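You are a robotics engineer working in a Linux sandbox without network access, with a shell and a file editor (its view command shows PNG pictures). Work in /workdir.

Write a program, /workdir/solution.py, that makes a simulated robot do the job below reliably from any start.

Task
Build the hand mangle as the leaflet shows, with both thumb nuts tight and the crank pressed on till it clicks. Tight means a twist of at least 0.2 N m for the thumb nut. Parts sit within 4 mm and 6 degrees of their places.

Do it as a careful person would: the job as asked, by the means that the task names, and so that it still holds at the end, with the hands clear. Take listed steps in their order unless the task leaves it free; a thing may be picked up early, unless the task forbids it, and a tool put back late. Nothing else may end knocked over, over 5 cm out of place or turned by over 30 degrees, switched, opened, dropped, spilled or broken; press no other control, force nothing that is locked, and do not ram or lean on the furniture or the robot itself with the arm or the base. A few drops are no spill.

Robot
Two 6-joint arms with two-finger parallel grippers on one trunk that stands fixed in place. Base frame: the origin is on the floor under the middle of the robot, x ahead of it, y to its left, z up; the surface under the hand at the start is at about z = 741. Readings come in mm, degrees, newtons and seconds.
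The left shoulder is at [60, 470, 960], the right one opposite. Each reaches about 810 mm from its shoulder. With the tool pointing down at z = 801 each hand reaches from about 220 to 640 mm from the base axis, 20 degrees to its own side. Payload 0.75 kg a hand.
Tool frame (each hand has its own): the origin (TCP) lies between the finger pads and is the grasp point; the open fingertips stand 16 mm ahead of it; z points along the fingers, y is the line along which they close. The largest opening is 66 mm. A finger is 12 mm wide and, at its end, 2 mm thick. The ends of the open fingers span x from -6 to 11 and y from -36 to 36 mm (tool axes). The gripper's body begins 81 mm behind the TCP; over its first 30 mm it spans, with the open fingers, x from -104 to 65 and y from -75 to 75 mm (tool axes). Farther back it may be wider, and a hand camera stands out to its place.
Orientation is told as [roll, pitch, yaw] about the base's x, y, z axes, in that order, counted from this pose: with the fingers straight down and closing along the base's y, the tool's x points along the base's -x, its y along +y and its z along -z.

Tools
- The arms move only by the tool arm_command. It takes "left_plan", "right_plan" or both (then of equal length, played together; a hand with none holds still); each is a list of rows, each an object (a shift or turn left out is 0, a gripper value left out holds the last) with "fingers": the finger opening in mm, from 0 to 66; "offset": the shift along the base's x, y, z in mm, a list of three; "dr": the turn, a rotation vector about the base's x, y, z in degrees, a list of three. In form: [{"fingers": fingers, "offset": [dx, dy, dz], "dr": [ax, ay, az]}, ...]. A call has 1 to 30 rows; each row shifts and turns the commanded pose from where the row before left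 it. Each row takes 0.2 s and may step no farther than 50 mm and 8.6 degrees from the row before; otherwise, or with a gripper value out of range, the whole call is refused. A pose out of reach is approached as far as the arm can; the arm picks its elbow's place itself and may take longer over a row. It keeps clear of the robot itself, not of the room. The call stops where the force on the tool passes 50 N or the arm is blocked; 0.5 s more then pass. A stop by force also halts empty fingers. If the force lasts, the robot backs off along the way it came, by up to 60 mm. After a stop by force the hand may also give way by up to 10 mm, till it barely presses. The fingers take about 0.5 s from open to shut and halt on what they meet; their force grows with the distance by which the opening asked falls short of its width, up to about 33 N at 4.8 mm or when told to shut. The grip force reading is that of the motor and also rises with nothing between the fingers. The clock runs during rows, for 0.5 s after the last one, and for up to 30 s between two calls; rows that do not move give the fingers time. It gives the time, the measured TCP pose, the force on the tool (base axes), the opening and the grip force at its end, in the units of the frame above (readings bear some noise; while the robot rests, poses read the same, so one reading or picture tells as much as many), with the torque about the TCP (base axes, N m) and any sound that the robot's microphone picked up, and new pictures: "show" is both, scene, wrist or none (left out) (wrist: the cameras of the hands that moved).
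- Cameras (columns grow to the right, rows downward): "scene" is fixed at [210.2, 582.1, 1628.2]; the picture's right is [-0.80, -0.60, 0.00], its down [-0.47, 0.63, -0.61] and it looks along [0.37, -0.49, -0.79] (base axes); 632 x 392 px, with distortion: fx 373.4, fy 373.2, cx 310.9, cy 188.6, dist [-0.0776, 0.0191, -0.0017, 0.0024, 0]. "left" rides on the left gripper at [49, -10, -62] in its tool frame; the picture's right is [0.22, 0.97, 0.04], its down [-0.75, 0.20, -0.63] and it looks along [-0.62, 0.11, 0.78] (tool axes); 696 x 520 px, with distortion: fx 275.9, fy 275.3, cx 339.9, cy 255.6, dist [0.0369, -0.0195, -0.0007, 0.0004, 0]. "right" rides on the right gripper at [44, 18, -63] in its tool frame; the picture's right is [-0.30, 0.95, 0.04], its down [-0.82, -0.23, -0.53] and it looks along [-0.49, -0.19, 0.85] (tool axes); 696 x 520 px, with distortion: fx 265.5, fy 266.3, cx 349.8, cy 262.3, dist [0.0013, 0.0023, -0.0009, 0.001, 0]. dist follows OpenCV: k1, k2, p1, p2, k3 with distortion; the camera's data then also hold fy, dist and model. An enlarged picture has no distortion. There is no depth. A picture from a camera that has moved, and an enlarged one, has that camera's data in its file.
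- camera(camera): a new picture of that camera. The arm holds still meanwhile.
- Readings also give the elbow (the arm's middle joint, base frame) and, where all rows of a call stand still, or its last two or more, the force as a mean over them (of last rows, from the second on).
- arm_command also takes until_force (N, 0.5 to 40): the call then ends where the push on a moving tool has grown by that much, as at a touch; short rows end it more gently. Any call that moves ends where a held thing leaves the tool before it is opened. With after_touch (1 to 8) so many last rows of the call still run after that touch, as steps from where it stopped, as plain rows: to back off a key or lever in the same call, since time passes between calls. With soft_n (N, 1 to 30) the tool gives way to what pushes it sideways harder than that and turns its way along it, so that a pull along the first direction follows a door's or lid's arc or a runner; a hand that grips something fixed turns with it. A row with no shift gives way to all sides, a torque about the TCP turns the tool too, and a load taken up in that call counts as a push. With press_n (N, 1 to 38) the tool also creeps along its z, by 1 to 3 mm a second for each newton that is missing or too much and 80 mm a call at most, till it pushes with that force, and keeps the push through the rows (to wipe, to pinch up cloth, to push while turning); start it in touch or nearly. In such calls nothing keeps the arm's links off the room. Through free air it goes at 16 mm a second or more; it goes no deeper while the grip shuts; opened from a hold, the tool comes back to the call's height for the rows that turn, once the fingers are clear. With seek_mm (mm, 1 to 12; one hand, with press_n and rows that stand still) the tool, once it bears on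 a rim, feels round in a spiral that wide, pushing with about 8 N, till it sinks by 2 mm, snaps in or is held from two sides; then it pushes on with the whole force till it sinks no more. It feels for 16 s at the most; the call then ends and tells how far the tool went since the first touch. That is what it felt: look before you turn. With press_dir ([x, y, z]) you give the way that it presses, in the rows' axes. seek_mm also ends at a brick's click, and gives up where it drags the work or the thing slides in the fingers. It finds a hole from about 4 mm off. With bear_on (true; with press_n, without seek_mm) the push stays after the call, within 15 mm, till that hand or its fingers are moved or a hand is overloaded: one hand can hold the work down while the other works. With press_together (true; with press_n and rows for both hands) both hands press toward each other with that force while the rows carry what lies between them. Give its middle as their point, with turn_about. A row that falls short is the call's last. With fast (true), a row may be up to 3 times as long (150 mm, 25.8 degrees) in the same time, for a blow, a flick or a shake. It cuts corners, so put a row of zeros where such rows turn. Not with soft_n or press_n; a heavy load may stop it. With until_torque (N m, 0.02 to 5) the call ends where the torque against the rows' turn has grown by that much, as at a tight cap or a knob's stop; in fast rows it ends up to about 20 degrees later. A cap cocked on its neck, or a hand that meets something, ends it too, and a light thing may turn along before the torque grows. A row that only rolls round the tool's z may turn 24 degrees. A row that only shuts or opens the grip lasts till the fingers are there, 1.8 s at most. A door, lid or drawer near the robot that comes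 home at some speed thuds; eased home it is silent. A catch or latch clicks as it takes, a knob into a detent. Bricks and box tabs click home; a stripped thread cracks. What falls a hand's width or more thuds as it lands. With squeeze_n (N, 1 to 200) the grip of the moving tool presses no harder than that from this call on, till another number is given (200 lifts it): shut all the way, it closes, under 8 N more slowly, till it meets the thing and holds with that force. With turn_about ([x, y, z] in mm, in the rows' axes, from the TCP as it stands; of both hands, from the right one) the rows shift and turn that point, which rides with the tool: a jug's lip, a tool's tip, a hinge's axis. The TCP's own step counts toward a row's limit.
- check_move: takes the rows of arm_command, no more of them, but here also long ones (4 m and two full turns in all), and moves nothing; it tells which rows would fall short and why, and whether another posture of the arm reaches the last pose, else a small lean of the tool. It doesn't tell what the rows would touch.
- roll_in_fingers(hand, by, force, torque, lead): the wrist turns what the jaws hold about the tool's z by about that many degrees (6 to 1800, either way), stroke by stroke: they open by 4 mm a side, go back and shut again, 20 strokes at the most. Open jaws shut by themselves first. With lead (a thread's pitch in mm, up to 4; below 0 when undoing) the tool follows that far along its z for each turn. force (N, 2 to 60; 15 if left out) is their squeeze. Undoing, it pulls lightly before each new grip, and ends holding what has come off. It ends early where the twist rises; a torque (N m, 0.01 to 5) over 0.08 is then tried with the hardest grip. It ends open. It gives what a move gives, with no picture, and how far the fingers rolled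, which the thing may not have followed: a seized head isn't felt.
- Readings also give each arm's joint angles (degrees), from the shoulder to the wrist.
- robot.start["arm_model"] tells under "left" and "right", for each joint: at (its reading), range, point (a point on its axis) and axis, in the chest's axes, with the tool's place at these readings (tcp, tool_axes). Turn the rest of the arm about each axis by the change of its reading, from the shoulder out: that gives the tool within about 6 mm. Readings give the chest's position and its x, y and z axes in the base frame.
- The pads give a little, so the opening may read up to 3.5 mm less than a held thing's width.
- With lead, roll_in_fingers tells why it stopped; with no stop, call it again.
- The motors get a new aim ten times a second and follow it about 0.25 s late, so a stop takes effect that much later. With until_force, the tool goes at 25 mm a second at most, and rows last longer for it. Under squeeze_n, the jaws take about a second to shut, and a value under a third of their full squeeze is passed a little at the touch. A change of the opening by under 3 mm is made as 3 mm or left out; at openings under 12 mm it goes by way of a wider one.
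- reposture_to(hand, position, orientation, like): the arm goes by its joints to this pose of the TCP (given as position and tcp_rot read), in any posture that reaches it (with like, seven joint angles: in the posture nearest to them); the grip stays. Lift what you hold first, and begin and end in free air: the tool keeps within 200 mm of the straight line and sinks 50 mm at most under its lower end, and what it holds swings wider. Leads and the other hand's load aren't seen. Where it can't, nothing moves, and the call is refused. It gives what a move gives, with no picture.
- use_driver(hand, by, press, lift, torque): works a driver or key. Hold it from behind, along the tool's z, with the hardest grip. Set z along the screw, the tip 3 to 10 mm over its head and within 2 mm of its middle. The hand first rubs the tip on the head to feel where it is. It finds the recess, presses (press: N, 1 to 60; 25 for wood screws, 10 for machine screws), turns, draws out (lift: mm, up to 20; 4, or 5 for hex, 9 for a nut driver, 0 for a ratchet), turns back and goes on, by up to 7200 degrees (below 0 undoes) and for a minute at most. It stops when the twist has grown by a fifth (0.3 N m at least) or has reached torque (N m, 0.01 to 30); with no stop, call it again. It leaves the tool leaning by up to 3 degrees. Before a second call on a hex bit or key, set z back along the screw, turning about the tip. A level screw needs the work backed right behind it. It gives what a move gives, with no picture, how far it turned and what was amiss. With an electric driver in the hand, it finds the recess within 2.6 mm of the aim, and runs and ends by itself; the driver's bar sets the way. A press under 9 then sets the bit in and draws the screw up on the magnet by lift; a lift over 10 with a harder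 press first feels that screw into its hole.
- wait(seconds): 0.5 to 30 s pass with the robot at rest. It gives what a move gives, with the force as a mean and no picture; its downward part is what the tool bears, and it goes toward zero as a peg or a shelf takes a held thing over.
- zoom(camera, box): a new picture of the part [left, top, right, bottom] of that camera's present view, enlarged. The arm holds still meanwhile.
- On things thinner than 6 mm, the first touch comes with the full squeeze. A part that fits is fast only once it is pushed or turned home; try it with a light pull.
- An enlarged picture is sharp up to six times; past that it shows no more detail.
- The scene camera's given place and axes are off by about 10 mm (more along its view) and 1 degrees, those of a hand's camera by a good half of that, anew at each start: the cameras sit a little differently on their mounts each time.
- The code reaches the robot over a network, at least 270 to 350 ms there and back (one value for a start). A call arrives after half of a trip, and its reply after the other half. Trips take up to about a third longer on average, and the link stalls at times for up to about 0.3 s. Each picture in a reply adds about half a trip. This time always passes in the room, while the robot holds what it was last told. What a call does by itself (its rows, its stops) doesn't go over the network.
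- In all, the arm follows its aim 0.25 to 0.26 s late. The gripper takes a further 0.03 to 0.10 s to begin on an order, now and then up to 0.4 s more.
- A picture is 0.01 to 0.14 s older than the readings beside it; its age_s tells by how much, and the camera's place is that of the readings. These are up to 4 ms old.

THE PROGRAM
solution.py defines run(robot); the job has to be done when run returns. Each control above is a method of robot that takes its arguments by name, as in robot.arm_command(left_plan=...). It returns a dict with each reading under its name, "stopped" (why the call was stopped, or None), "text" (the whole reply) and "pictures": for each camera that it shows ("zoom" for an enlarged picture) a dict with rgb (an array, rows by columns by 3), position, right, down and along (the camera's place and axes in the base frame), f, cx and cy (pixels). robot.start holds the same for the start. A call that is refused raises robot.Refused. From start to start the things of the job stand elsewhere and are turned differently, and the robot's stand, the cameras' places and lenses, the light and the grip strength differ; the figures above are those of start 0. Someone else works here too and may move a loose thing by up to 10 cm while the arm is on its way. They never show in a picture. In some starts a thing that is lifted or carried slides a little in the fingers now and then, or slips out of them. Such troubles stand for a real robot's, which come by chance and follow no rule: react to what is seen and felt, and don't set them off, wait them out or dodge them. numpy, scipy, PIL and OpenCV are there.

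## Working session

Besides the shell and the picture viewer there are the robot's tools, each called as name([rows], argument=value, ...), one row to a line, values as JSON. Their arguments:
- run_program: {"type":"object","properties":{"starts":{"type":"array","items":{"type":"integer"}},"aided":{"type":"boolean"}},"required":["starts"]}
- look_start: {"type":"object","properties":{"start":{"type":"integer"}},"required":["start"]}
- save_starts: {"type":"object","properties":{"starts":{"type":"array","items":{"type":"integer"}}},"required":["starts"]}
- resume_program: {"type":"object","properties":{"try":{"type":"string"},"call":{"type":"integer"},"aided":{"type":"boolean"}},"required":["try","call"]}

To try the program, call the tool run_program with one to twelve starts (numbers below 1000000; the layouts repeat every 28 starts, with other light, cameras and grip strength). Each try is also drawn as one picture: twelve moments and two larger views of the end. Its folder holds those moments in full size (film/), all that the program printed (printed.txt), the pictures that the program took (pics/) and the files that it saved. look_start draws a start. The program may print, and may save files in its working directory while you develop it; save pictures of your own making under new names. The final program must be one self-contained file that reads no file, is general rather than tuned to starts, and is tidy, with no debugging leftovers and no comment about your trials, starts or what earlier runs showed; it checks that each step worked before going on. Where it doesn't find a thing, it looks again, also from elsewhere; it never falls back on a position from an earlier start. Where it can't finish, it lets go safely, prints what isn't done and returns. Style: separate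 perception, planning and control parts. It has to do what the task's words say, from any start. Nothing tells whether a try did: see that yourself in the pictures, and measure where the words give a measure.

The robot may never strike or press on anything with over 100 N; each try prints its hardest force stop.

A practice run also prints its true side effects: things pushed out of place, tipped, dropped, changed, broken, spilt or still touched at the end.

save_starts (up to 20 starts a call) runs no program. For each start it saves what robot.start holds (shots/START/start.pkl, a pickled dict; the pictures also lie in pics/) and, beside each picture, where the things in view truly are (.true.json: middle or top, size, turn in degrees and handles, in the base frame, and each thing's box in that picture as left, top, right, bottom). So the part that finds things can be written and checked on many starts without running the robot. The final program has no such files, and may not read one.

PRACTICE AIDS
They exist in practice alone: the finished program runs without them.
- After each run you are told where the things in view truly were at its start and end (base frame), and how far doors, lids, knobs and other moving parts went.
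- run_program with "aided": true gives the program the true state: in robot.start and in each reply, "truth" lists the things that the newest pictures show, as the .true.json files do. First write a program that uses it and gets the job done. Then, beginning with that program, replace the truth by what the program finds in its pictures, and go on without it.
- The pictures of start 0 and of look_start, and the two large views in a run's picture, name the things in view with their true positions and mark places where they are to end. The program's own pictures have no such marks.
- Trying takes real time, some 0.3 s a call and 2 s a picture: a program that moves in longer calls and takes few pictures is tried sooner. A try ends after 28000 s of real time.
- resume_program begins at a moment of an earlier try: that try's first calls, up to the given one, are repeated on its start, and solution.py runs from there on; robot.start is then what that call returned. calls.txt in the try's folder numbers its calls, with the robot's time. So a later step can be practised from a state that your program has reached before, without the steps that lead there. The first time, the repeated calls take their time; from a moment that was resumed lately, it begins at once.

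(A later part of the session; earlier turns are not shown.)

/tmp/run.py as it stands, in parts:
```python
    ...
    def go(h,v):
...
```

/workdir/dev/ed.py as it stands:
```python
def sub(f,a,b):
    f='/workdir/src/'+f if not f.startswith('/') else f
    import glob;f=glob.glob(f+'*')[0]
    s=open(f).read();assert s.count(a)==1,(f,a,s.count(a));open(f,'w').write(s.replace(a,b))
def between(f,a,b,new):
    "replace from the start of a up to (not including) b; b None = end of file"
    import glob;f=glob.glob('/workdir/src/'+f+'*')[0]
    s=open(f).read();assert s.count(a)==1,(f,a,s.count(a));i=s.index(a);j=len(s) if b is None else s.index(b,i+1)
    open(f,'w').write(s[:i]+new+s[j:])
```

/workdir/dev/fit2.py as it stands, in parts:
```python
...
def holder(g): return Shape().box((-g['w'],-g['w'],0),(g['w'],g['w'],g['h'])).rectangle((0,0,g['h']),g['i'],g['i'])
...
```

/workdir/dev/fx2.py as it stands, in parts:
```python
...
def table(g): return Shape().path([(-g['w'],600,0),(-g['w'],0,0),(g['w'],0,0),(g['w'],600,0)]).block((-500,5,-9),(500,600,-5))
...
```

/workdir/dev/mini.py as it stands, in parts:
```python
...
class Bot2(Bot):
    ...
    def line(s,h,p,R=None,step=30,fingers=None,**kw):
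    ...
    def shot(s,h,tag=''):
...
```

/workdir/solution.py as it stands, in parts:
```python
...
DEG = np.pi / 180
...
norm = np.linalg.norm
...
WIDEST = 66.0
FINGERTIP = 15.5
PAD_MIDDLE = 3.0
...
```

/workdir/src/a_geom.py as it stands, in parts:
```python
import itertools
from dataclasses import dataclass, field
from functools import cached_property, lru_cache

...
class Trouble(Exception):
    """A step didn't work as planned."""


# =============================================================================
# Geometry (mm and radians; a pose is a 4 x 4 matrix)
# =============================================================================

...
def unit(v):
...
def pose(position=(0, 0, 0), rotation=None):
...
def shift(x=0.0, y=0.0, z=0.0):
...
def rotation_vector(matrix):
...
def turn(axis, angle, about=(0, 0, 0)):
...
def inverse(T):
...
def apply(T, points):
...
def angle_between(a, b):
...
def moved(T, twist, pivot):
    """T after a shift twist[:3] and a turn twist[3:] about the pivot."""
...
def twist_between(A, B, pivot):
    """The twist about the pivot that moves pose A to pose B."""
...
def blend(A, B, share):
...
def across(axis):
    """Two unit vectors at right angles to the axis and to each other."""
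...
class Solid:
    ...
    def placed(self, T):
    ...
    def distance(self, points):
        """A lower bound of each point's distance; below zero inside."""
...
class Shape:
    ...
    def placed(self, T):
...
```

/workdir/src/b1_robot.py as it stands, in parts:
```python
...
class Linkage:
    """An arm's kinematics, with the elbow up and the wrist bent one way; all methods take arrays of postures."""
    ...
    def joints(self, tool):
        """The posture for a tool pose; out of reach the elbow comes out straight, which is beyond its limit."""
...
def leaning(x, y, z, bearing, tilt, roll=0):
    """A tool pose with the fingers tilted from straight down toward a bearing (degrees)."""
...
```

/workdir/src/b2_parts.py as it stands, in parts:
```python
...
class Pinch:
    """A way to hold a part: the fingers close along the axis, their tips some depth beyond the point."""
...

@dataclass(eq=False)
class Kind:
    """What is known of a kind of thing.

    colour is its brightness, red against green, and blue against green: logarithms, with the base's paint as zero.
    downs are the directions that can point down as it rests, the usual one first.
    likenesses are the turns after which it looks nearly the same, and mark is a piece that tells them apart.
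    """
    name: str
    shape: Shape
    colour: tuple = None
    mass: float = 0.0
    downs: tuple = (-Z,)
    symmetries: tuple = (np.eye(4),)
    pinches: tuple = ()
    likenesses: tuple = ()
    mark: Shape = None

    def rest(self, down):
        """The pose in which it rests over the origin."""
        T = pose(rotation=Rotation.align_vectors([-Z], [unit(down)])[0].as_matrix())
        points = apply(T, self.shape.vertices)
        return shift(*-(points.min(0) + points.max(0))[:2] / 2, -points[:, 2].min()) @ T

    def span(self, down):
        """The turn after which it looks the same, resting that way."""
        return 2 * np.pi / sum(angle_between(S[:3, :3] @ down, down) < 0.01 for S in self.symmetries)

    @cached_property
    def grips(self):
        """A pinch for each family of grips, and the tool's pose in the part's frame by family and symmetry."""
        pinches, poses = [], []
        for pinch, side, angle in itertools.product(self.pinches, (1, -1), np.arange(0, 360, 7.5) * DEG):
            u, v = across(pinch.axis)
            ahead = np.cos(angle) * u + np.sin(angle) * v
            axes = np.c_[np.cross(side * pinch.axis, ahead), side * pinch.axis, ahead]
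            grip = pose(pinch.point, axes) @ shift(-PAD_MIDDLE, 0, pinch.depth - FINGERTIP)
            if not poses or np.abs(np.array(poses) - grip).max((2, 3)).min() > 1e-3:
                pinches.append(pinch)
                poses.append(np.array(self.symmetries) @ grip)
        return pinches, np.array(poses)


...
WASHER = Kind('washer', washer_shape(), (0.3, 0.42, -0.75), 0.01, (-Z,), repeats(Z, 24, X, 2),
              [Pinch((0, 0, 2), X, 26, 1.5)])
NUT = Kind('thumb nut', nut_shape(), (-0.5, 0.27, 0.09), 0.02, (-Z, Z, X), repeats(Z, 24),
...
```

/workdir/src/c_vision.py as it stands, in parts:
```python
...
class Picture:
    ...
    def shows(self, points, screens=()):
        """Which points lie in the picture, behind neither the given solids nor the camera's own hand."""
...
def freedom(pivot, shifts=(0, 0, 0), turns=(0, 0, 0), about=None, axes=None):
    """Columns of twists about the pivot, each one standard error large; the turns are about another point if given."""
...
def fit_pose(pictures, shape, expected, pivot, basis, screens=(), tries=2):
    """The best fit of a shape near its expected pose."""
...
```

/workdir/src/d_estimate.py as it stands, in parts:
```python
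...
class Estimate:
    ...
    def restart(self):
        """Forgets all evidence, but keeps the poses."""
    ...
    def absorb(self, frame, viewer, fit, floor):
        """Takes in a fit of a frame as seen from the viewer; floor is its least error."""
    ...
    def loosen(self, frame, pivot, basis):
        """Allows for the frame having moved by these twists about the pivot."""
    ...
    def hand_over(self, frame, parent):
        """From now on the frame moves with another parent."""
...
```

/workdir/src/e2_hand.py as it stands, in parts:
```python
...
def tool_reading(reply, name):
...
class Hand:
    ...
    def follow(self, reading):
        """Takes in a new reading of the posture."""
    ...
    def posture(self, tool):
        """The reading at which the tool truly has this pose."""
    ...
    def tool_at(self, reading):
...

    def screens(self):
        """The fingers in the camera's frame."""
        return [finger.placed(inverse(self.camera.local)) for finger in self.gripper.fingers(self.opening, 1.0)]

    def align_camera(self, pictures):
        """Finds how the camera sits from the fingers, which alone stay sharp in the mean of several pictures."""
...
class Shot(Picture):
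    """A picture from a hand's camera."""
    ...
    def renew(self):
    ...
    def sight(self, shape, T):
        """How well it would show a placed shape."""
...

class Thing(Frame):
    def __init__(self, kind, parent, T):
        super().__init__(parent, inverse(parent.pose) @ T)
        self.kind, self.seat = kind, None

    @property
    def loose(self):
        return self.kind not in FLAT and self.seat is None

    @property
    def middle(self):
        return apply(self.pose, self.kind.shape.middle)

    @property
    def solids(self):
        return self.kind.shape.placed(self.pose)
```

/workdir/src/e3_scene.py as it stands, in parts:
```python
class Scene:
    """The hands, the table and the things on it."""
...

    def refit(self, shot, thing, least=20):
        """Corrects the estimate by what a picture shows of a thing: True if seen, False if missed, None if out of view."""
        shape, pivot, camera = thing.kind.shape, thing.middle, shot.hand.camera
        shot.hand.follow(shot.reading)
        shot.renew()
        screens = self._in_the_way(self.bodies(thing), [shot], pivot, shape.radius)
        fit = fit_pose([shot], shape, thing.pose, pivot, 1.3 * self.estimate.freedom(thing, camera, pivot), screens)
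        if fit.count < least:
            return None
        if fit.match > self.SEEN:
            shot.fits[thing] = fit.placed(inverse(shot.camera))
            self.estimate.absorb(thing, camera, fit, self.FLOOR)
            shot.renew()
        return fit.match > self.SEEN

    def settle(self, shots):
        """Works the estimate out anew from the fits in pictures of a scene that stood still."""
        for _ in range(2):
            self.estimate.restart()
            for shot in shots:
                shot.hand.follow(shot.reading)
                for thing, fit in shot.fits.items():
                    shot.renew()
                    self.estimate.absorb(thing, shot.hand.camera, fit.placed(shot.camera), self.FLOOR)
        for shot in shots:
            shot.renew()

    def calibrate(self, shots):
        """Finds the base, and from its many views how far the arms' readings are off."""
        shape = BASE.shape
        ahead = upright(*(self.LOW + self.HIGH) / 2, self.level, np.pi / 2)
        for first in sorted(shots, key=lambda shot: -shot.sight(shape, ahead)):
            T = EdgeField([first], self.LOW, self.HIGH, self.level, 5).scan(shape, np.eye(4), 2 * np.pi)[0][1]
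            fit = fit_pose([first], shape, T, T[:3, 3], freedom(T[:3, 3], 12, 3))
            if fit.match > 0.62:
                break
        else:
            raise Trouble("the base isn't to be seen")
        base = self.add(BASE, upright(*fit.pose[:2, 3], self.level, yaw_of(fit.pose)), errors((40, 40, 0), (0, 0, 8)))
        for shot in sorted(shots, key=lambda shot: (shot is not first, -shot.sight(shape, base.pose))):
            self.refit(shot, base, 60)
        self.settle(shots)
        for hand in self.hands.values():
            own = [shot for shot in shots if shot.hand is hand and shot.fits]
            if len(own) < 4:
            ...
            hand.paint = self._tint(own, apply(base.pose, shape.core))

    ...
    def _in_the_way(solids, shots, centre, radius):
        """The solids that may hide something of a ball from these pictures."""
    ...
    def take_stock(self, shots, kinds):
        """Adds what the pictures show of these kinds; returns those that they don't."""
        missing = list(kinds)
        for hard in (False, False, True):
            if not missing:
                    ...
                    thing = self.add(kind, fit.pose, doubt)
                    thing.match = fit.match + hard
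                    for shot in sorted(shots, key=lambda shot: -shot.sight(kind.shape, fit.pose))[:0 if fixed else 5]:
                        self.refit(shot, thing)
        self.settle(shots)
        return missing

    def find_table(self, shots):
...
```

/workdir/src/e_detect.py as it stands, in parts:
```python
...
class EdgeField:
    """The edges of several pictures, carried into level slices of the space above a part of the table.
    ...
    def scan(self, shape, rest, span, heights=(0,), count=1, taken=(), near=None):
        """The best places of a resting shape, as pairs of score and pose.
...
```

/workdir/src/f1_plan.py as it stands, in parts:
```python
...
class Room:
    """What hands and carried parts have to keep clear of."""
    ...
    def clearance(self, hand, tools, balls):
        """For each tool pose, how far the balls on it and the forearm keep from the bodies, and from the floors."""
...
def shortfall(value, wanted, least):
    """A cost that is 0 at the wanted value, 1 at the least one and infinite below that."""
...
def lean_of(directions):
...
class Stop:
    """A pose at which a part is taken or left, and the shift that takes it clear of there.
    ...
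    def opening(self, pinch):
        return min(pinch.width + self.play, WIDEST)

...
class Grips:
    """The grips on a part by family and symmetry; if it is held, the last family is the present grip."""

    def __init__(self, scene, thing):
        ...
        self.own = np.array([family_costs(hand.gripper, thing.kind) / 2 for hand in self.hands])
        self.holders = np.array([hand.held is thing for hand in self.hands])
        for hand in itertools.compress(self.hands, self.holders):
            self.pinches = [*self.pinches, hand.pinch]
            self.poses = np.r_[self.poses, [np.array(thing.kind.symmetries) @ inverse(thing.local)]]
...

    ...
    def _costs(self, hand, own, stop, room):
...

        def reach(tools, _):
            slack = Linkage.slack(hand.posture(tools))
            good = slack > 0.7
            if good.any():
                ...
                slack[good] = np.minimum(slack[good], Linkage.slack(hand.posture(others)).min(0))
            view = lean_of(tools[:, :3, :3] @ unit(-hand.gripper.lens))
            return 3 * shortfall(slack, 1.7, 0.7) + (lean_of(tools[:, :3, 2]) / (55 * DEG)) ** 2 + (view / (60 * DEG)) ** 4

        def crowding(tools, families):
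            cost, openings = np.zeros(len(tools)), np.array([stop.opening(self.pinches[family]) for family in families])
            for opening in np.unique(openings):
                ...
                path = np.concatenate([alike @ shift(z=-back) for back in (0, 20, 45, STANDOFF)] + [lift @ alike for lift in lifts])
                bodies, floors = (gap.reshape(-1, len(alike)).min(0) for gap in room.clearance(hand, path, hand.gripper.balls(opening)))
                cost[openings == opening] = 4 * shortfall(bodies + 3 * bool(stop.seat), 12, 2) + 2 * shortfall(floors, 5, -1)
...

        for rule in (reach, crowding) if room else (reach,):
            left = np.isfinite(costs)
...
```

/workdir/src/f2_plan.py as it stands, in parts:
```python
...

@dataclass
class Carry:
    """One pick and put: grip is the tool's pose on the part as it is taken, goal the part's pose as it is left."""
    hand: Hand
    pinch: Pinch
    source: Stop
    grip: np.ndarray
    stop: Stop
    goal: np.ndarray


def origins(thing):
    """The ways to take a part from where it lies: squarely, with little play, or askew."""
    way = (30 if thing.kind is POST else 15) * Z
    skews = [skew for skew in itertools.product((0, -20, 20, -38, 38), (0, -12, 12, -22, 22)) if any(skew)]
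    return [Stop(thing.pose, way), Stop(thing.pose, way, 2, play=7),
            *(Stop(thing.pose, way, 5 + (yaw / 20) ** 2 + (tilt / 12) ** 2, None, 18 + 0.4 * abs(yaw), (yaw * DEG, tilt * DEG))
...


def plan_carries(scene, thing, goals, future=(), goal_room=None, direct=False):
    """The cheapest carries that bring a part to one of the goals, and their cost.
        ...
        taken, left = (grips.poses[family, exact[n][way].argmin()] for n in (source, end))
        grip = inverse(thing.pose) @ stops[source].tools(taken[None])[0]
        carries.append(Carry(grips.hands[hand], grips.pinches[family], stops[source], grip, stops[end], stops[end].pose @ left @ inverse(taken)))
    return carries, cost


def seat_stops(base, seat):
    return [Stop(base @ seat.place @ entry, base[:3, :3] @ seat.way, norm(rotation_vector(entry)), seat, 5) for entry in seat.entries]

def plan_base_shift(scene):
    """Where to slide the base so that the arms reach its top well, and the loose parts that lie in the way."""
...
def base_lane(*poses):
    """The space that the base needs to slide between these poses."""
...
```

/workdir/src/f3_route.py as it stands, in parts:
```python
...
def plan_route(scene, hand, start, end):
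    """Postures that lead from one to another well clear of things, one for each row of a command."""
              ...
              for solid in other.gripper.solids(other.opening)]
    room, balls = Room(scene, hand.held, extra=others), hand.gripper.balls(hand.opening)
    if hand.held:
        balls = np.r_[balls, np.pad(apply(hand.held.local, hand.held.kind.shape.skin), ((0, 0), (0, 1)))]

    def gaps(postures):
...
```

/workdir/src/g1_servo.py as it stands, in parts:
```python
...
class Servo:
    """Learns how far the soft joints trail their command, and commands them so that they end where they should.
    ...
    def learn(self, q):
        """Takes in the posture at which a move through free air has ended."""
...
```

```bash
cd /workdir/dev; python - <<'E'
from ed import *
sub('a_geom','''    """A step didn't work as planned."""
''','''    """A step didn't work as planned."""


class Lost(Trouble):
    """Something isn't where it was seen."""
''')
sub('b2','''    @cached_property
    def grips(self):''','''    @cached_property
    def axle(self):
        """The axis about which it is round, or zeros."""
        return unit(rotation_vector(self.symmetries[1])) if len(self.symmetries) >= 24 else np.zeros(3)

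    def alike(self, T, near):
        """Of the poses that look the same as T, the one that is turned least against another."""
        return max((T @ S for S in self.symmetries), key=lambda option: (option[:3, :3] * near[:3, :3]).sum())

    @cached_property
    def grips(self):''')
sub('b2',"[Pinch((0, 0, 2), X, 26, 1.5)])","[Pinch((0, 0, 2), X, 26, 4), Pinch((0, 0, 2), X, 26, 1.5, 1)])")
between('b2','@dataclass(eq=False)\nclass Seat',None,'''@dataclass(eq=False)
class Seat:
    """Where a part goes on the base, and the shift that would take it just clear of there.

    guide is the kind of part that it meets first; entries are the poses, against its place, in which it can be let go.
    """
    kind: Kind
    place: np.ndarray
    way: np.ndarray
    guide: Kind = None
    entries: tuple = (np.eye(4),)


def leaflet_steps():
    """The seats of each step, in the leaflet's order."""
    def pair(kind, z, *entries):
        return [Seat(kind, shift(x, POST_Y, z), (POST_TOP - z) * Z, POST, *entries) for x in (-POST_X, POST_X)]

    def roller(kind, z, bearing):
        return [Seat(kind, shift(0, AXLE_Y, z), 9 * Z, bearing)]

    pan = Seat(PAN, shift(0, AXLE_Y, 12), 5 * Z)
    posts = [Seat(POST, shift(x, POST_Y, POST_TOP - 195), (239 - POST_TOP) * Z) for x in (-POST_X, POST_X)]
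    bar = Seat(BAR, shift(0, POST_Y, 172), (POST_TOP - 172) * Z, POST)
    crank = Seat(CRANK, shift(149.5, AXLE_Y, 77), 13 * X, LONG_ROLLER, [turn(X, angle * DEG) for angle in range(-120, 121, 30)])
    shelf = Seat(SHELF, shift(0, -50, 84), 13 * Z, None, [shift(z=4) @ turn(X, 12 * DEG)])
    return [[pan], posts, pair(BEECH, 44), roller(LONG_ROLLER, 77, BEECH), pair(RED, 77), roller(SHORT_ROLLER, 121, RED),
            pair(BLACK, 121), pair(SPRING, 144), [bar], pair(WASHER, 186, [shift(z=3)]), pair(NUT, 190, [shift(z=18)]), [crank], [shelf]]
''')
sub('f2_plan','''    return [Stop(base @ seat.place @ entry, base[:3, :3] @ seat.way, norm(rotation_vector(entry)), seat, 5) for entry in seat.entries]''',
'''    return [Stop(base @ seat.place @ entry, base[:3, :3] @ (seat.way - entry[:3, 3]), norm(rotation_vector(entry)), seat, 5)
            for entry in seat.entries]''')
between('f2_plan','@dataclass\nclass Carry','def origins','''@dataclass
class Carry:
    """One pick and put: grip is the tool's pose on the part, goal the part's pose as it is left."""
    hand: Hand
    pinch: Pinch
    grip: np.ndarray
    source: Stop
    stop: Stop
    goal: np.ndarray

    def tool(self, T):
        """The tool's pose for taking the part where it has this pose."""
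        return T @ inverse(self.source.pose) @ self.source.tools(self.grip[None])[0]


''')
sub('f2_plan','''        grip = inverse(thing.pose) @ stops[source].tools(taken[None])[0]
        carries.append(Carry(grips.hands[hand], grips.pinches[family], stops[source], grip, stops[end], stops[end].pose @ left @ inverse(taken)))''',
'''        carries.append(Carry(grips.hands[hand], grips.pinches[family], taken, stops[source], stops[end], stops[end].pose @ left @ inverse(taken)))''')
sub('f1_plan',"return min(pinch.width + self.play, WIDEST)","return float(np.clip(pinch.width + self.play, 13, WIDEST))")
# grace for the present grip
sub('f1_plan','''        self.holders = np.array([hand.held is thing for hand in self.hands])
''','''        self.holders = np.array([hand.held is thing for hand in self.hands])
        self.grace = np.r_[np.zeros(len(self.pinches)), 1]
''')
sub('f1_plan','''    """The grips on a part by family and symmetry; if it is held, the last family is the present grip."""''',
'''    """The grips on a part by family and symmetry; if it is held, the last family is the present grip, which is judged mildly."""''')
sub('f1_plan','def reach(tools, _):','def reach(tools, families):')
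sub('f1_plan','good = slack > 0.7','good = slack > 0.2')
sub('f1_plan','''            view = lean_of(''','''            slack += 0.4 * self.grace[families]
            view = lean_of(''')
sub('f1_plan','''            cost, openings = np.zeros(len(tools)), np.array([stop.opening(self.pinches[family]) for family in families])''',
'''            gaps, openings = np.zeros((2, len(tools))), np.array([stop.opening(self.pinches[family]) for family in families])''')
between('f1_plan','                bodies, floors = (gap.reshape','        for rule in','''                gaps[:, openings == opening] = np.reshape(room.clearance(hand, path, hand.gripper.balls(opening)), (2, -1, len(alike))).min(1)
            bodies, floors = gaps + 2.5 * self.grace[families]
            return 4 * shortfall(bodies + 3 * bool(stop.seat), 12, 2) + 2 * shortfall(floors, 5, -1)

''')
between('e2_hand','class Thing',None,'''class Thing(Frame):
    def __init__(self, kind, parent, T):
        super().__init__(parent, inverse(parent.pose) @ T)
        self.kind = kind
        self.seat = self.holder = None

    @property
    def loose(self):
        return self.kind not in FLAT and self.seat is None

    @property
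    def middle(self):
        return apply(self.pose, self.kind.shape.middle)

    @property
    def solids(self):
        return self.kind.shape.placed(self.pose)

    @property
    def skin(self):
        return apply(self.pose, self.kind.shape.skin)

    def leeway(self):
        """Columns of twists by which it may move all at once: in the fingers, in its seat or on the table."""
        middle, sway = self.middle, min(8.0, 500 / self.kind.shape.radius)
        if self.holder:
            tool = self.holder.tool.pose
            basis = freedom(middle, (4, 1.2, 4), (2, 9, 2), apply(tool, (PAD_MIDDLE, 0, 10)), tool)
        elif self.seat:
            basis = freedom(middle, 2.5, np.array([0.4, 0.4, 0.8]) * sway)
        else:
            basis = freedom(middle, (8, 8, 1.5 * self.loose), np.array([0.3 * self.loose, 0.3 * self.loose, 1]) * sway)
        axle = self.pose[:3, :3] @ self.kind.axle
        basis[3:] -= np.outer(axle, axle @ basis[3:])
        return basis
''')
sub('e2_hand','''    def screens(self):''','''    def bulk(self):
        """Balls that cover the hand and what it holds, in the tool's frame."""
        skin = apply(self.held.local, self.held.kind.shape.skin) if self.held else np.zeros((0, 3))
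        return np.r_[self.gripper.balls(self.opening), np.pad(skin, ((0, 0), (0, 1)))]

    def screens(self):''')
between('e3_scene','    def refit(','    def settle(','''    def unsettle(self, thing, share):
        """Allows for a thing having moved by a share of its leeway."""
        self.estimate.loosen(thing, thing.middle, share * thing.leeway())

    def grasp(self, hand, thing, grip, pinch):
        """From now on the thing moves with the hand, squared and centred by its fingers."""
        self.estimate.hand_over(thing, hand.tool)
        hand.held, hand.pinch, thing.holder, thing.seat = thing, pinch, hand, None
        square = thing.local @ grip
        pad = apply(square, (PAD_MIDDLE, 0, FINGERTIP - pinch.depth))
        thing.local = moved(thing.local, np.r_[-pad[1] * Y, unit(np.cross(square[:3, 1], Y)) * angle_between(square[:3, 1], Y)], pad)
        self.unsettle(thing, 0.4)

    def release(self, hand, T, seat=None):
        """From now on the held thing rests near this pose, on the table or in a seat."""
        thing = hand.held
        self.estimate.hand_over(thing, self.the(BASE) if seat else self.top)
        hand.held, thing.holder, thing.seat = None, None, seat
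        thing.local = inverse(thing.parent.pose) @ T
        self.unsettle(thing, 0.4)

    def refit(self, shot, thing, least=20, jumpy=False):
        """Corrects the estimate by what a picture shows of a thing: True if seen, False if missed, None if out of view.

        A jumpy thing is also looked for within its leeway.
        """
        shape, pivot, camera = thing.kind.shape, thing.middle, shot.hand.camera
        shot.hand.follow(shot.reading)
        shot.renew()
        screens = self._in_the_way(self.bodies(thing), [shot], pivot, shape.radius)
        basis = 1.3 * self.estimate.freedom(thing, camera, pivot)
        fit = fit_pose([shot], shape, thing.pose, pivot, basis, screens)
        if fit.count < least:
            return None
        if jumpy and fit.match < 0.8:
            wide = np.c_[basis, thing.leeway()]
            other = fit_pose([shot], shape, thing.pose, pivot, np.linalg.cholesky(wide @ wide.T), screens, 4)
            if other.count > 0.7 * fit.count and other.match > max(fit.match, self.SEEN) + 0.08:
                self.unsettle(thing, 1)
                fit = other
        if fit.match > self.SEEN:
            shot.fits[thing] = fit.placed(inverse(shot.camera))
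            self.estimate.absorb(thing, camera, fit, self.FLOOR)
            shot.renew()
        return fit.match > self.SEEN

    def observe(self, shot, *wanted):
        """Takes in a picture from the work; returns those of the wanted things that it should show but doesn't."""
        hand, base = shot.hand, self.the(BASE)
        if hand.held:
            self.unsettle(hand.held, 0.1)
        near = [thing for thing in self.things if thing.kind not in FLAT and norm(thing.skin - hand.tool.pose[:3, 3], axis=1).min() < 110]
        missed = []
        for thing in dict.fromkeys([base, *wanted, *near]):
            if self.refit(shot, thing, 60 if thing is base else 20, thing in wanted) is False:
                missed.append(thing)
        return [thing for thing in missed if thing in wanted]

    def recheck(self, shots):
        """Looks for the base and the loose things anew, and forgets those that have gone; returns their kinds."""
        def stays(thing):
            self.unsettle(thing, 0.2)
            views = sorted(shots, key=lambda shot: -shot.sight(thing.kind.shape, thing.pose))[:4]
            verdicts = [self.refit(shot, thing) for shot in views]
            return verdicts.count(True) >= verdicts.count(False)

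        base = self.the(BASE)
        if not stays(base):
            field = EdgeField(shots, self.LOW, self.HIGH, self.level, 4)
            base.local = inverse(self.top.pose) @ field.scan(BASE.shape, np.eye(4), 2 * np.pi)[0][1]
            self.unsettle(base, 1)
            if not stays(base):
                raise Lost("the base isn't to be seen")
        gone = [thing for thing in self.things if thing.loose and not thing.holder and not stays(thing)]
        self.things = [thing for thing in self.things if thing not in gone]

''')
sub('e3_scene',"return fit.match > self.SEEN","return bool(fit.match > self.SEEN)")
sub('e3_scene',"forgets those that have gone; returns their kinds.","forgets those that have gone.")
sub('e3_scene','''                    thing.match = fit.match + hard
''','')
sub('e3_scene','''        """Adds what the pictures show of these kinds; returns those that they don't."""
        missing = list(kinds)
''','''        """Adds what the pictures show of these kinds beyond the known things; returns those that are still missing."""
        missing = list((Counter(kinds) - Counter(thing.kind for thing in self.things)).elements())
''')
sub('e3_scene','''        self.settle(shots)
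        return missing''','''        return missing''')
sub('a_geom','import itertools\n','import itertools\nfrom collections import Counter\n')
sub('b2','''

@dataclass(eq=False)
class Seat:''','''STOCK = [*FIXTURES[:1], *BOARDS, POST, POST, LONG_ROLLER, SHORT_ROLLER, BAR, PAN, SHELF, *2 * [RED, BEECH, BLACK, WASHER, NUT, SPRING], CRANK]


@dataclass(eq=False)
class Seat:''')
sub('b2','*FIXTURES[:1]','LEAFLET')
sub('f3_route','''    room, balls = Room(scene, hand.held, extra=others), hand.gripper.balls(hand.opening)
    if hand.held:
        balls = np.r_[balls, np.pad(apply(hand.held.local, hand.held.kind.shape.skin), ((0, 0), (0, 1)))]
''','''    room, balls = Room(scene, hand.held, extra=others), hand.bulk()
''')
open('../src/f3_route.py','a').write('''

def plan_vantage(scene, shot, tool, points):
    """A pose near this one from which the camera sees the points past the held part, as this picture shows that."""
    hand = shot.hand
    steps = np.array([(far * np.cos(angle), far * np.sin(angle), up)
                      for far, angle, up in itertools.product((25, 45, 70), np.arange(12) * np.pi / 6, (0, 30))])
    tools = np.array([shift(*step) @ tool for step in steps])
    seen = [shot.shows(apply(hand.tool_at(shot.reading) @ inverse(T), points), hand.held.kind.shape.placed(hand.tool_at(shot.reading) @ hand.held.local)).mean() for T in tools]
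    gaps = np.minimum(*Room(scene, hand.held).clearance(hand, tools, hand.bulk()))
    costs = norm(steps, axis=1) / 300 - seen + shortfall(gaps, 15, 7) + shortfall(Linkage.slack(hand.posture(tools)), 1, 0.3)
    return tools[costs.argmin()] if np.isfinite(costs.min()) else tool
''')
open('../src/f2_plan.py','a').write('''

def plan_base_grips(scene, goal):
    """For each hand, a carry that holds the base by the pedestal on its side."""
    base = scene.the(BASE)
    grips, room = Grips(scene, base), Room(scene, base)
    source, stop = Stop(base.pose, Z), Stop(goal, Z)
    sides = np.sign([pinch.point[0] for pinch in grips.pinches])
    carries = []
    for number, (hand, side) in enumerate(zip(grips.hands, (-1, 1))):
        costs = (grips.costs(source, room) + grips.costs(stop, Room(scene, base))).reshape(2, -1)[number]
        family = np.where(sides == side, costs, np.inf).argmin()
        if sides[family] != side or np.isinf(costs[family]):
            raise Trouble(f"the {hand.name} hand can't take hold of the base")
        carries.append(Carry(hand, grips.pinches[family], grips.poses[family, 0], source, stop, goal))
        room.bodies += [solid.placed(carries[-1].tool(base.pose)) for solid in hand.gripper.solids(WIDEST)]
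    return carries
''')
E
cat > ../src/g2_arm.py <<'E'
class Arm:
    """Moves one hand, and keeps the scene told of it."""

    ROWS = 30

    def __init__(self, robot, scene, hand):
        self.robot, self.scene, self.hand = robot, scene, hand
        self.reading = hand.joints.reading
        self.servo = Servo(hand.linkage, self.reading)
        self.home = leaning(280, np.sign(hand.linkage.shoulder[1]) * 500, 1100, 0, 0)
        self.reply = self.shot = None

    def take_in(self, reply):
        hand = self.hand
        self.reply, self.reading = reply, hand.linkage.joints(tool_reading(reply, hand.name))
        hand.opening = reply[hand.name + '_gripper_width']
        hand.follow(self.reading)
        if reply['stopped']:
            self.servo.restart(self.reading)

    def send(self, rows, **options):
        for first in range(0, len(rows), self.ROWS):
            self.take_in(self.robot.arm_command(**{self.hand.name + '_plan': rows[first:first + self.ROWS]}, **options))
            if self.reply['stopped']:
                raise Lost(f"the {self.hand.name} arm was stopped: {self.reply['stopped']}")

    @property
    def aim(self):
        """The pose in which the tool would rest in free air."""
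        return self.hand.tool_at(self.servo.aim)

    def rows(self, tools, pace):
        """Rows that lead straight from pose to pose, by about pace mm a row."""
        path = [self.aim]
        for tool in tools:
            start = path[-1]
            twist = twist_between(start, tool, start[:3, 3])
            count = int(max(norm(twist[:3]), 150 * norm(twist[3:])) / pace) + 1
            path += [blend(start, tool, (step + 1) / count) for step in range(count)]
        postures = self.hand.posture(np.array(path))
        slack = Linkage.slack(postures)
        if slack.min() < min(slack[0] - 0.1, -0.1):
            raise Trouble(f'a pose is out of reach of the {self.hand.name} arm')
        return self.servo.rows(postures[1:])

    def push(self, *tools, pace=7):
        """Aims at these poses in turn, though the hand may be in touch with something."""
        self.send(self.rows(tools, pace))

    def glide(self, *tools, pace=15):
        """Goes straight through free air."""
        self.push(*tools, pace=pace)
        self.servo.learn(self.reading)

    def travel(self, tool):
        """Goes to a pose by a free route."""
        self.send(self.servo.rows(plan_route(self.scene, self.hand, self.servo.aim, self.hand.posture(tool))))
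        self.servo.learn(self.reading)

    def park(self):
        if norm((self.hand.tool.pose - self.home)[:3, 3]) > 30:
            self.travel(self.home)

    def relax(self):
        """Stops pressing on whatever the hand touches."""
        self.send(self.servo.rows([self.reading]))

    def fingers(self, opening):
        if abs(opening - self.hand.opening) > 2:
            self.send([{'fingers': opening}])

    def snap(self):
        name = self.hand.name
        self.shot = Shot(self.hand, self.robot.camera(camera=name)['pictures'][name])
        self.reading = self.shot.reading
        self.hand.follow(self.reading)
        return self.shot

    def look(self, *wanted):
        """Takes a picture into the scene, and makes sure that these things are where they should be."""
        for thing in self.scene.observe(self.snap(), *wanted):
            raise Lost(f"the {self.hand.name} camera doesn't show the {thing.kind.name} in its place")
E
cat > ../src/h1_skills.py <<'E'
# =============================================================================
# Control: taking and putting parts
# =============================================================================

PRESS = 4.0


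def reach_for(arm, thing, carry):
    """Brings the open fingers round a thing, looking at it on the way."""
    hand, planned = arm.hand, carry.tool(thing.pose)
    arm.fingers(carry.source.opening(carry.pinch))
    arm.travel(planned @ shift(z=-STANDOFF))
    arm.scene.unsettle(thing, 0.15)
    for back in (30, 0):
        arm.look(thing)
        change = twist_between(planned, carry.tool(thing.pose), planned[:3, 3])
        if norm(change[:3]) > 8 or norm(change[3:]) > 6 * DEG:
            raise Trouble(f'the {thing.kind.name} lies a little otherwise than planned for')
        if back:
            arm.glide(carry.tool(thing.pose) @ shift(z=-back))
    tool = carry.tool(thing.pose)
    on_floor = Room(arm.scene).clearance(hand, tool[None], hand.bulk())[1][0] < 1.5
    arm.push(shift(z=-2.0 * on_floor) @ tool)
    if norm((hand.tool.pose - tool)[:3, 3]) > 5:
        arm.push(tool @ shift(z=-STANDOFF), pace=15)
        raise Trouble(f'the fingers are held up on their way round the {thing.kind.name}')


def grip(arm, thing, carry):
    """Shuts the fingers, and makes sure that they stop at the thing's width."""
    arm.fingers(0)
    if not -5 < arm.hand.opening - carry.pinch.width < 2:
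        width = arm.hand.opening
        let_go(arm, carry.source.opening(carry.pinch))
        arm.scene.unsettle(thing, 0.5)
        raise Trouble(f'the fingers close to {width:.0f} mm on the {thing.kind.name}')


def let_go(arm, opening):
    arm.fingers(opening)
    arm.servo.carry(0)
    arm.glide(arm.aim @ shift(z=-20), arm.aim @ shift(z=-STANDOFF + 15), pace=12)


def pick(arm, thing, carry):
    reach_for(arm, thing, carry)
    grip(arm, thing, carry)
    arm.scene.grasp(arm.hand, thing, carry.grip, carry.pinch)
    arm.servo.carry(thing.kind.mass)
    way = carry.source.way
    arm.glide(shift(*way + HEADROOM * unit(way)) @ arm.hand.tool.pose, pace=9)
    arm.look(thing)


class Track:
    """The line along which a held part goes to its goal, as the newest estimate has it."""

    def __init__(self, scene, thing, carry):
        self.thing, self.seat = thing, carry.stop.seat
        self.anchor = scene.the(BASE) if self.seat else scene.top
        self.goal = inverse(self.anchor.pose) @ carry.goal
        self.length = norm(carry.stop.way)
        self.up = unit(carry.stop.way @ self.anchor.pose[:3, :3])
        entry = thing.kind.shape.placed(shift(*carry.stop.way) @ carry.goal)
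        self.mates, self.guides = np.zeros((0, 3)), []
        for other in scene.things:
            if self.seat and other.kind is (self.seat.guide or BASE) and not other.loose:
                near = np.min([solid.distance(other.skin) for solid in entry], 0) < 12
                self.mates = np.r_[self.mates, other.skin[near]]
                if other.seat and near.any():
                    self.guides.append((other, other.kind.shape.skin[near].mean(0)))

    def part(self, height):
        """The part's pose at a height over its goal; at the entry it follows the guides, which stand a little loose."""
        offsets = [apply(guide.local, point) - apply(guide.kind.alike(guide.seat.place, guide.local), point) for guide, point in self.guides]
        offset = np.mean(offsets, 0) * np.clip(height / self.length, 0, 1) if offsets else np.zeros(3)
        return self.anchor.pose @ shift(*offset + (height - offset @ self.up) * self.up) @ self.goal

    def tool(self, height):
        return self.part(height) @ inverse(self.thing.local)

    def height(self):
        return (apply(inverse(self.anchor.pose), self.thing.middle) - apply(self.goal, self.thing.kind.shape.middle)) @ self.up

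    def miss(self):
        """How far the part is beside the line, at its farthest point."""
        return norm(apply(self.thing.pose - self.part(self.height()), self.thing.kind.shape.vertices), axis=1).max()

    def wiggle(self, height, radius):
        """Tool poses that stir and rock the part about the line."""
        part = self.part(height)
        up = self.anchor.pose[:3, :3] @ self.up
        u, v = across(up)
        rock = min(radius / self.thing.kind.shape.radius, 5 * DEG)
        twists = [np.r_[radius * (np.cos(angle) * u + np.sin(angle) * v), rock * np.sin(2 * angle) * up] for angle in np.arange(9) * np.pi / 4]
        return [moved(self.tool(height), twist, part[:3, 3]) for twist in [*twists, np.zeros(6)]]


def line_up(arm, track):
    """Brings a held part just over its entry."""
    thing, base = track.thing, arm.scene.the(BASE)
    over = track.length + HEADROOM
    if not track.seat:
        arm.travel(track.tool(over))
        return arm.look(thing)
    arm.scene.unsettle(base, 0.05)
    arm.travel(plan_vantage(arm.scene, arm.shot, track.tool(over), track.mates))
    arm.look(thing, base)
    arm.travel(track.tool(over))
    for number in range(4):
        arm.look(thing, base)
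        if number and track.miss() < 0.6 + thing.kind.shape.radius / 100:
            break
        arm.glide(track.tool(track.length + 5), pace=7)


def lower(arm, track):
    """Lowers a held part in short steps, stirring it where it is held up; returns whether it has come to its goal."""
    top, stalls = track.height(), 0
    while stalls < 4:
        before = track.height()
        aim = max(before - (3 + 1.5 * stalls if stalls else min(11 + 0.4 * (top - before), 30) if track.seat else before + PRESS), -PRESS)
        arm.push(*track.wiggle(aim, 1.5 * stalls) if stalls else [track.tool(aim)])
        if aim == -PRESS and track.height() < 2.5:
            return True
        stalls = stalls + 1 if before - track.height() < 0.55 * (before - aim) else 0
        if stalls:
            arm.look(track.thing)
    return False


def put(arm, thing, carry):
    scene, seat = arm.scene, carry.stop.seat
    track = Track(scene, thing, carry)
    line_up(arm, track)
    if not lower(arm, track):
        height = track.height()
        arm.push(track.tool(track.length + HEADROOM), pace=10)
        raise (Trouble if seat else Lost)(f'the {thing.kind.name} is held up {height:.0f} mm short of its place')
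    arm.relax()
    scene.release(arm.hand, thing.kind.alike(track.anchor.pose @ seat.place, thing.pose) if seat else track.part(0), seat)
    let_go(arm, carry.stop.opening(carry.pinch))
    arm.look(thing)


def slide_base(arms, scene, goal):
    """Slides the base over the table with both hands."""
    base = scene.the(BASE)
    carries = plan_base_grips(scene, goal)
    for arm, carry in zip(arms, carries):
        reach_for(arm, base, carry)
    for arm, carry in zip(arms, carries):
        grip(arm, base, carry)
    holds = [inverse(base.pose) @ arm.hand.tool.pose for arm in arms]
    aim = base.pose
    for _ in range(5):
        lag = twist_between(base.pose, goal, base.pose[:3, 3])
        if norm(lag[:3]) < 5 and abs(lag[5]) < 3 * DEG:
            break
        aim = moved(aim, lag, aim[:3, 3])
        if norm((aim - goal)[:3, 3]) > 50:
            break
        push_together(arms, [aim @ hold for hold in holds])
        left, right = (arm.hand.tool.pose[:3, 3] for arm in arms)
        was_left, was_right = ((base.pose @ hold)[:3, 3] for hold in holds)
        change = np.r_[(left + right - was_left - was_right)[:2] / 2, 0, 0, 0, np.cross(unit(was_right - was_left), unit(right - left))[2]]
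        base.local = inverse(scene.top.pose) @ moved(base.pose, change, (was_left + was_right) / 2)
    scene.unsettle(base, 0.5)
    push_together(arms, [arm.hand.tool.pose for arm in arms])
    for arm, carry in zip(arms, carries):
        let_go(arm, carry.stop.opening(carry.pinch))
        arm.look(base)


def push_together(arms, tools):
    """Moves both hands to their poses in one call."""
    count = min(int(max(norm((tool - arm.aim)[:3, 3]) for arm, tool in zip(arms, tools)) / 7) + 2, Arm.ROWS)
    plans = {arm.hand.name + '_plan': arm.rows([blend(arm.aim, tool, (step + 1) / count) for step in range(count)], 45)
             for arm, tool in zip(arms, tools)}
    reply = arms[0].robot.arm_command(**plans)
    for arm in arms:
        arm.take_in(reply)
E
cat > ../src/i_job.py <<'E'
# =============================================================================
# The job
# =============================================================================

VIEWS = {'right': [(290, -490, 1070, -140, 5, 130), (450, -560, 1100, -180, 0, 90), (350, -100, 1070, -30, 35, 170),
                   (390, -140, 1060, -10, 30, -20), (440, 0, 1040, 100, 40, 150), (560, -170, 1100, 60, 30, 140),
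                   (520, -230, 1040, 110, 50, -160), (400, -270, 1050, 60, 50, -170), (340, -340, 1080, -80, 10, -170)],
         'left': [(500, 480, 1060, 110, 5, -150), (500, 140, 1040, 30, 40, 140), (380, 120, 1030, 60, 25, 170),
                  (350, 0, 1030, -30, 40, 0), (390, 130, 1050, -100, 45, -120), (480, 190, 1080, -90, 50, 170),
                  (290, 430, 1100, -80, 50, -110)]}


class Job:
    def __init__(self, robot):
        self.scene = Scene(robot.start)
        self.arms = {hand: Arm(robot, self.scene, hand) for hand in self.scene.hands.values()}
        self.steps = leaflet_steps()

    def arm_for(self, hand):
        """This hand's arm, with the other one out of its way."""
        for arm in self.arms.values():
            if arm.hand is not hand:
                arm.park()
        return self.arms[hand]

    def tour(self, hand):
        """Pictures of the whole table from a hand's camera."""
        arm, pictures = self.arm_for(hand), []
        arm.park()
        arm.fingers(WIDEST)
        for view in VIEWS[hand.name]:
            arm.travel(leaning(*view))
            pictures.append(arm.robot.camera(camera=hand.name)['pictures'][hand.name])
        arm.park()
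        return pictures

    def survey(self):
        """Finds the base, the parts and the table; later on, finds again what has moved."""
        scene, first, shots = self.scene, not self.scene.things, []
        for hand in reversed(self.arms):
            if not hand.held:
                pictures = self.tour(hand)
                if first:
                    hand.align_camera(pictures)
                shots += [Shot(hand, data) for data in pictures]
        (scene.calibrate if first else scene.recheck)(shots)
        scene.take_stock(shots, STOCK)
        if first:
            scene.settle(shots)
            scene.find_table(shots)
        for hand, arm in self.arms.items():
            hand.follow(arm.reading)

    def carry(self, thing, plan):
        """Takes a part and puts it down again, as the first carry of a plan says."""
        for skill in (pick, put)[bool(thing.holder):]:
            carries, _ = plan()
            if not carries:
                raise Trouble(f'no hand can bring the {thing.kind.name} to its place')
            skill(self.arm_for(carries[0].hand), thing, carries[0])

    def pairs(self):
        """The empty seats in their order, each with the part that is to go there, or None."""
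        pairs = []
        for step in self.steps:
            seats = [seat for seat in step if not any(thing.seat is seat for thing in self.scene.things)]
            parts = [thing for thing in self.scene.things if thing.kind is step[0].kind and thing.loose]
            pairs += zip(seats, sorted(parts, key=lambda thing: (not thing.holder, -thing.middle[1])) + [None, None])
        return pairs

    def make_room(self):
        """Slides the base into good reach, after moving the parts that lie in its way or would be built in."""
        scene = self.scene
        base = scene.the(BASE)
        goal, blocking = plan_base_shift(scene)
        pairs = [pair for pair in self.pairs() if pair[1]]
        for number, (seat, thing) in enumerate(pairs):
            built = BASE.shape.placed(goal) + [solid for other, _ in pairs[:number] for solid in other.kind.shape.placed(goal @ other.place)]
            room = Room(scene, base, *(other for _, other in pairs[:number + 1]), extra=built)
            if thing in blocking or min(Grips(scene, thing).costs(stop, room).min() + stop.toll for stop in origins(thing)[:2]) > 4:
                bare = Room(scene, *(other for other in scene.things if other.kind not in FIXTURES), extra=built)
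                self.attempt(lambda: self.carry(thing, lambda: plan_carries(scene, thing, seat_stops(goal, seat), built + [base_lane(base.pose, goal)], bare)), 2)
        if not np.allclose(goal, base.pose, atol=5):
            self.attempt(lambda: slide_base(list(self.arms.values()), scene, goal), 2)

    def attempt(self, action, tries):
        for _ in range(tries):
            try:
                action()
                return True
            except Trouble as trouble:
                print(trouble)
                self.recover(trouble)
        return False

    def recover(self, trouble):
        if isinstance(trouble, Lost):
            self.survey()

    def fill(self, seat):
        for _ in range(6):
            thing = dict(self.pairs()).get(seat)
            if thing is None:
                raise Lost(f"the {seat.kind.name} isn't to be seen")
            self.carry(thing, lambda: plan_carries(self.scene, thing, seat_stops(self.scene.the(BASE).pose, seat)))
            if thing.seat:
                return
E
```

```text
(no output)
```

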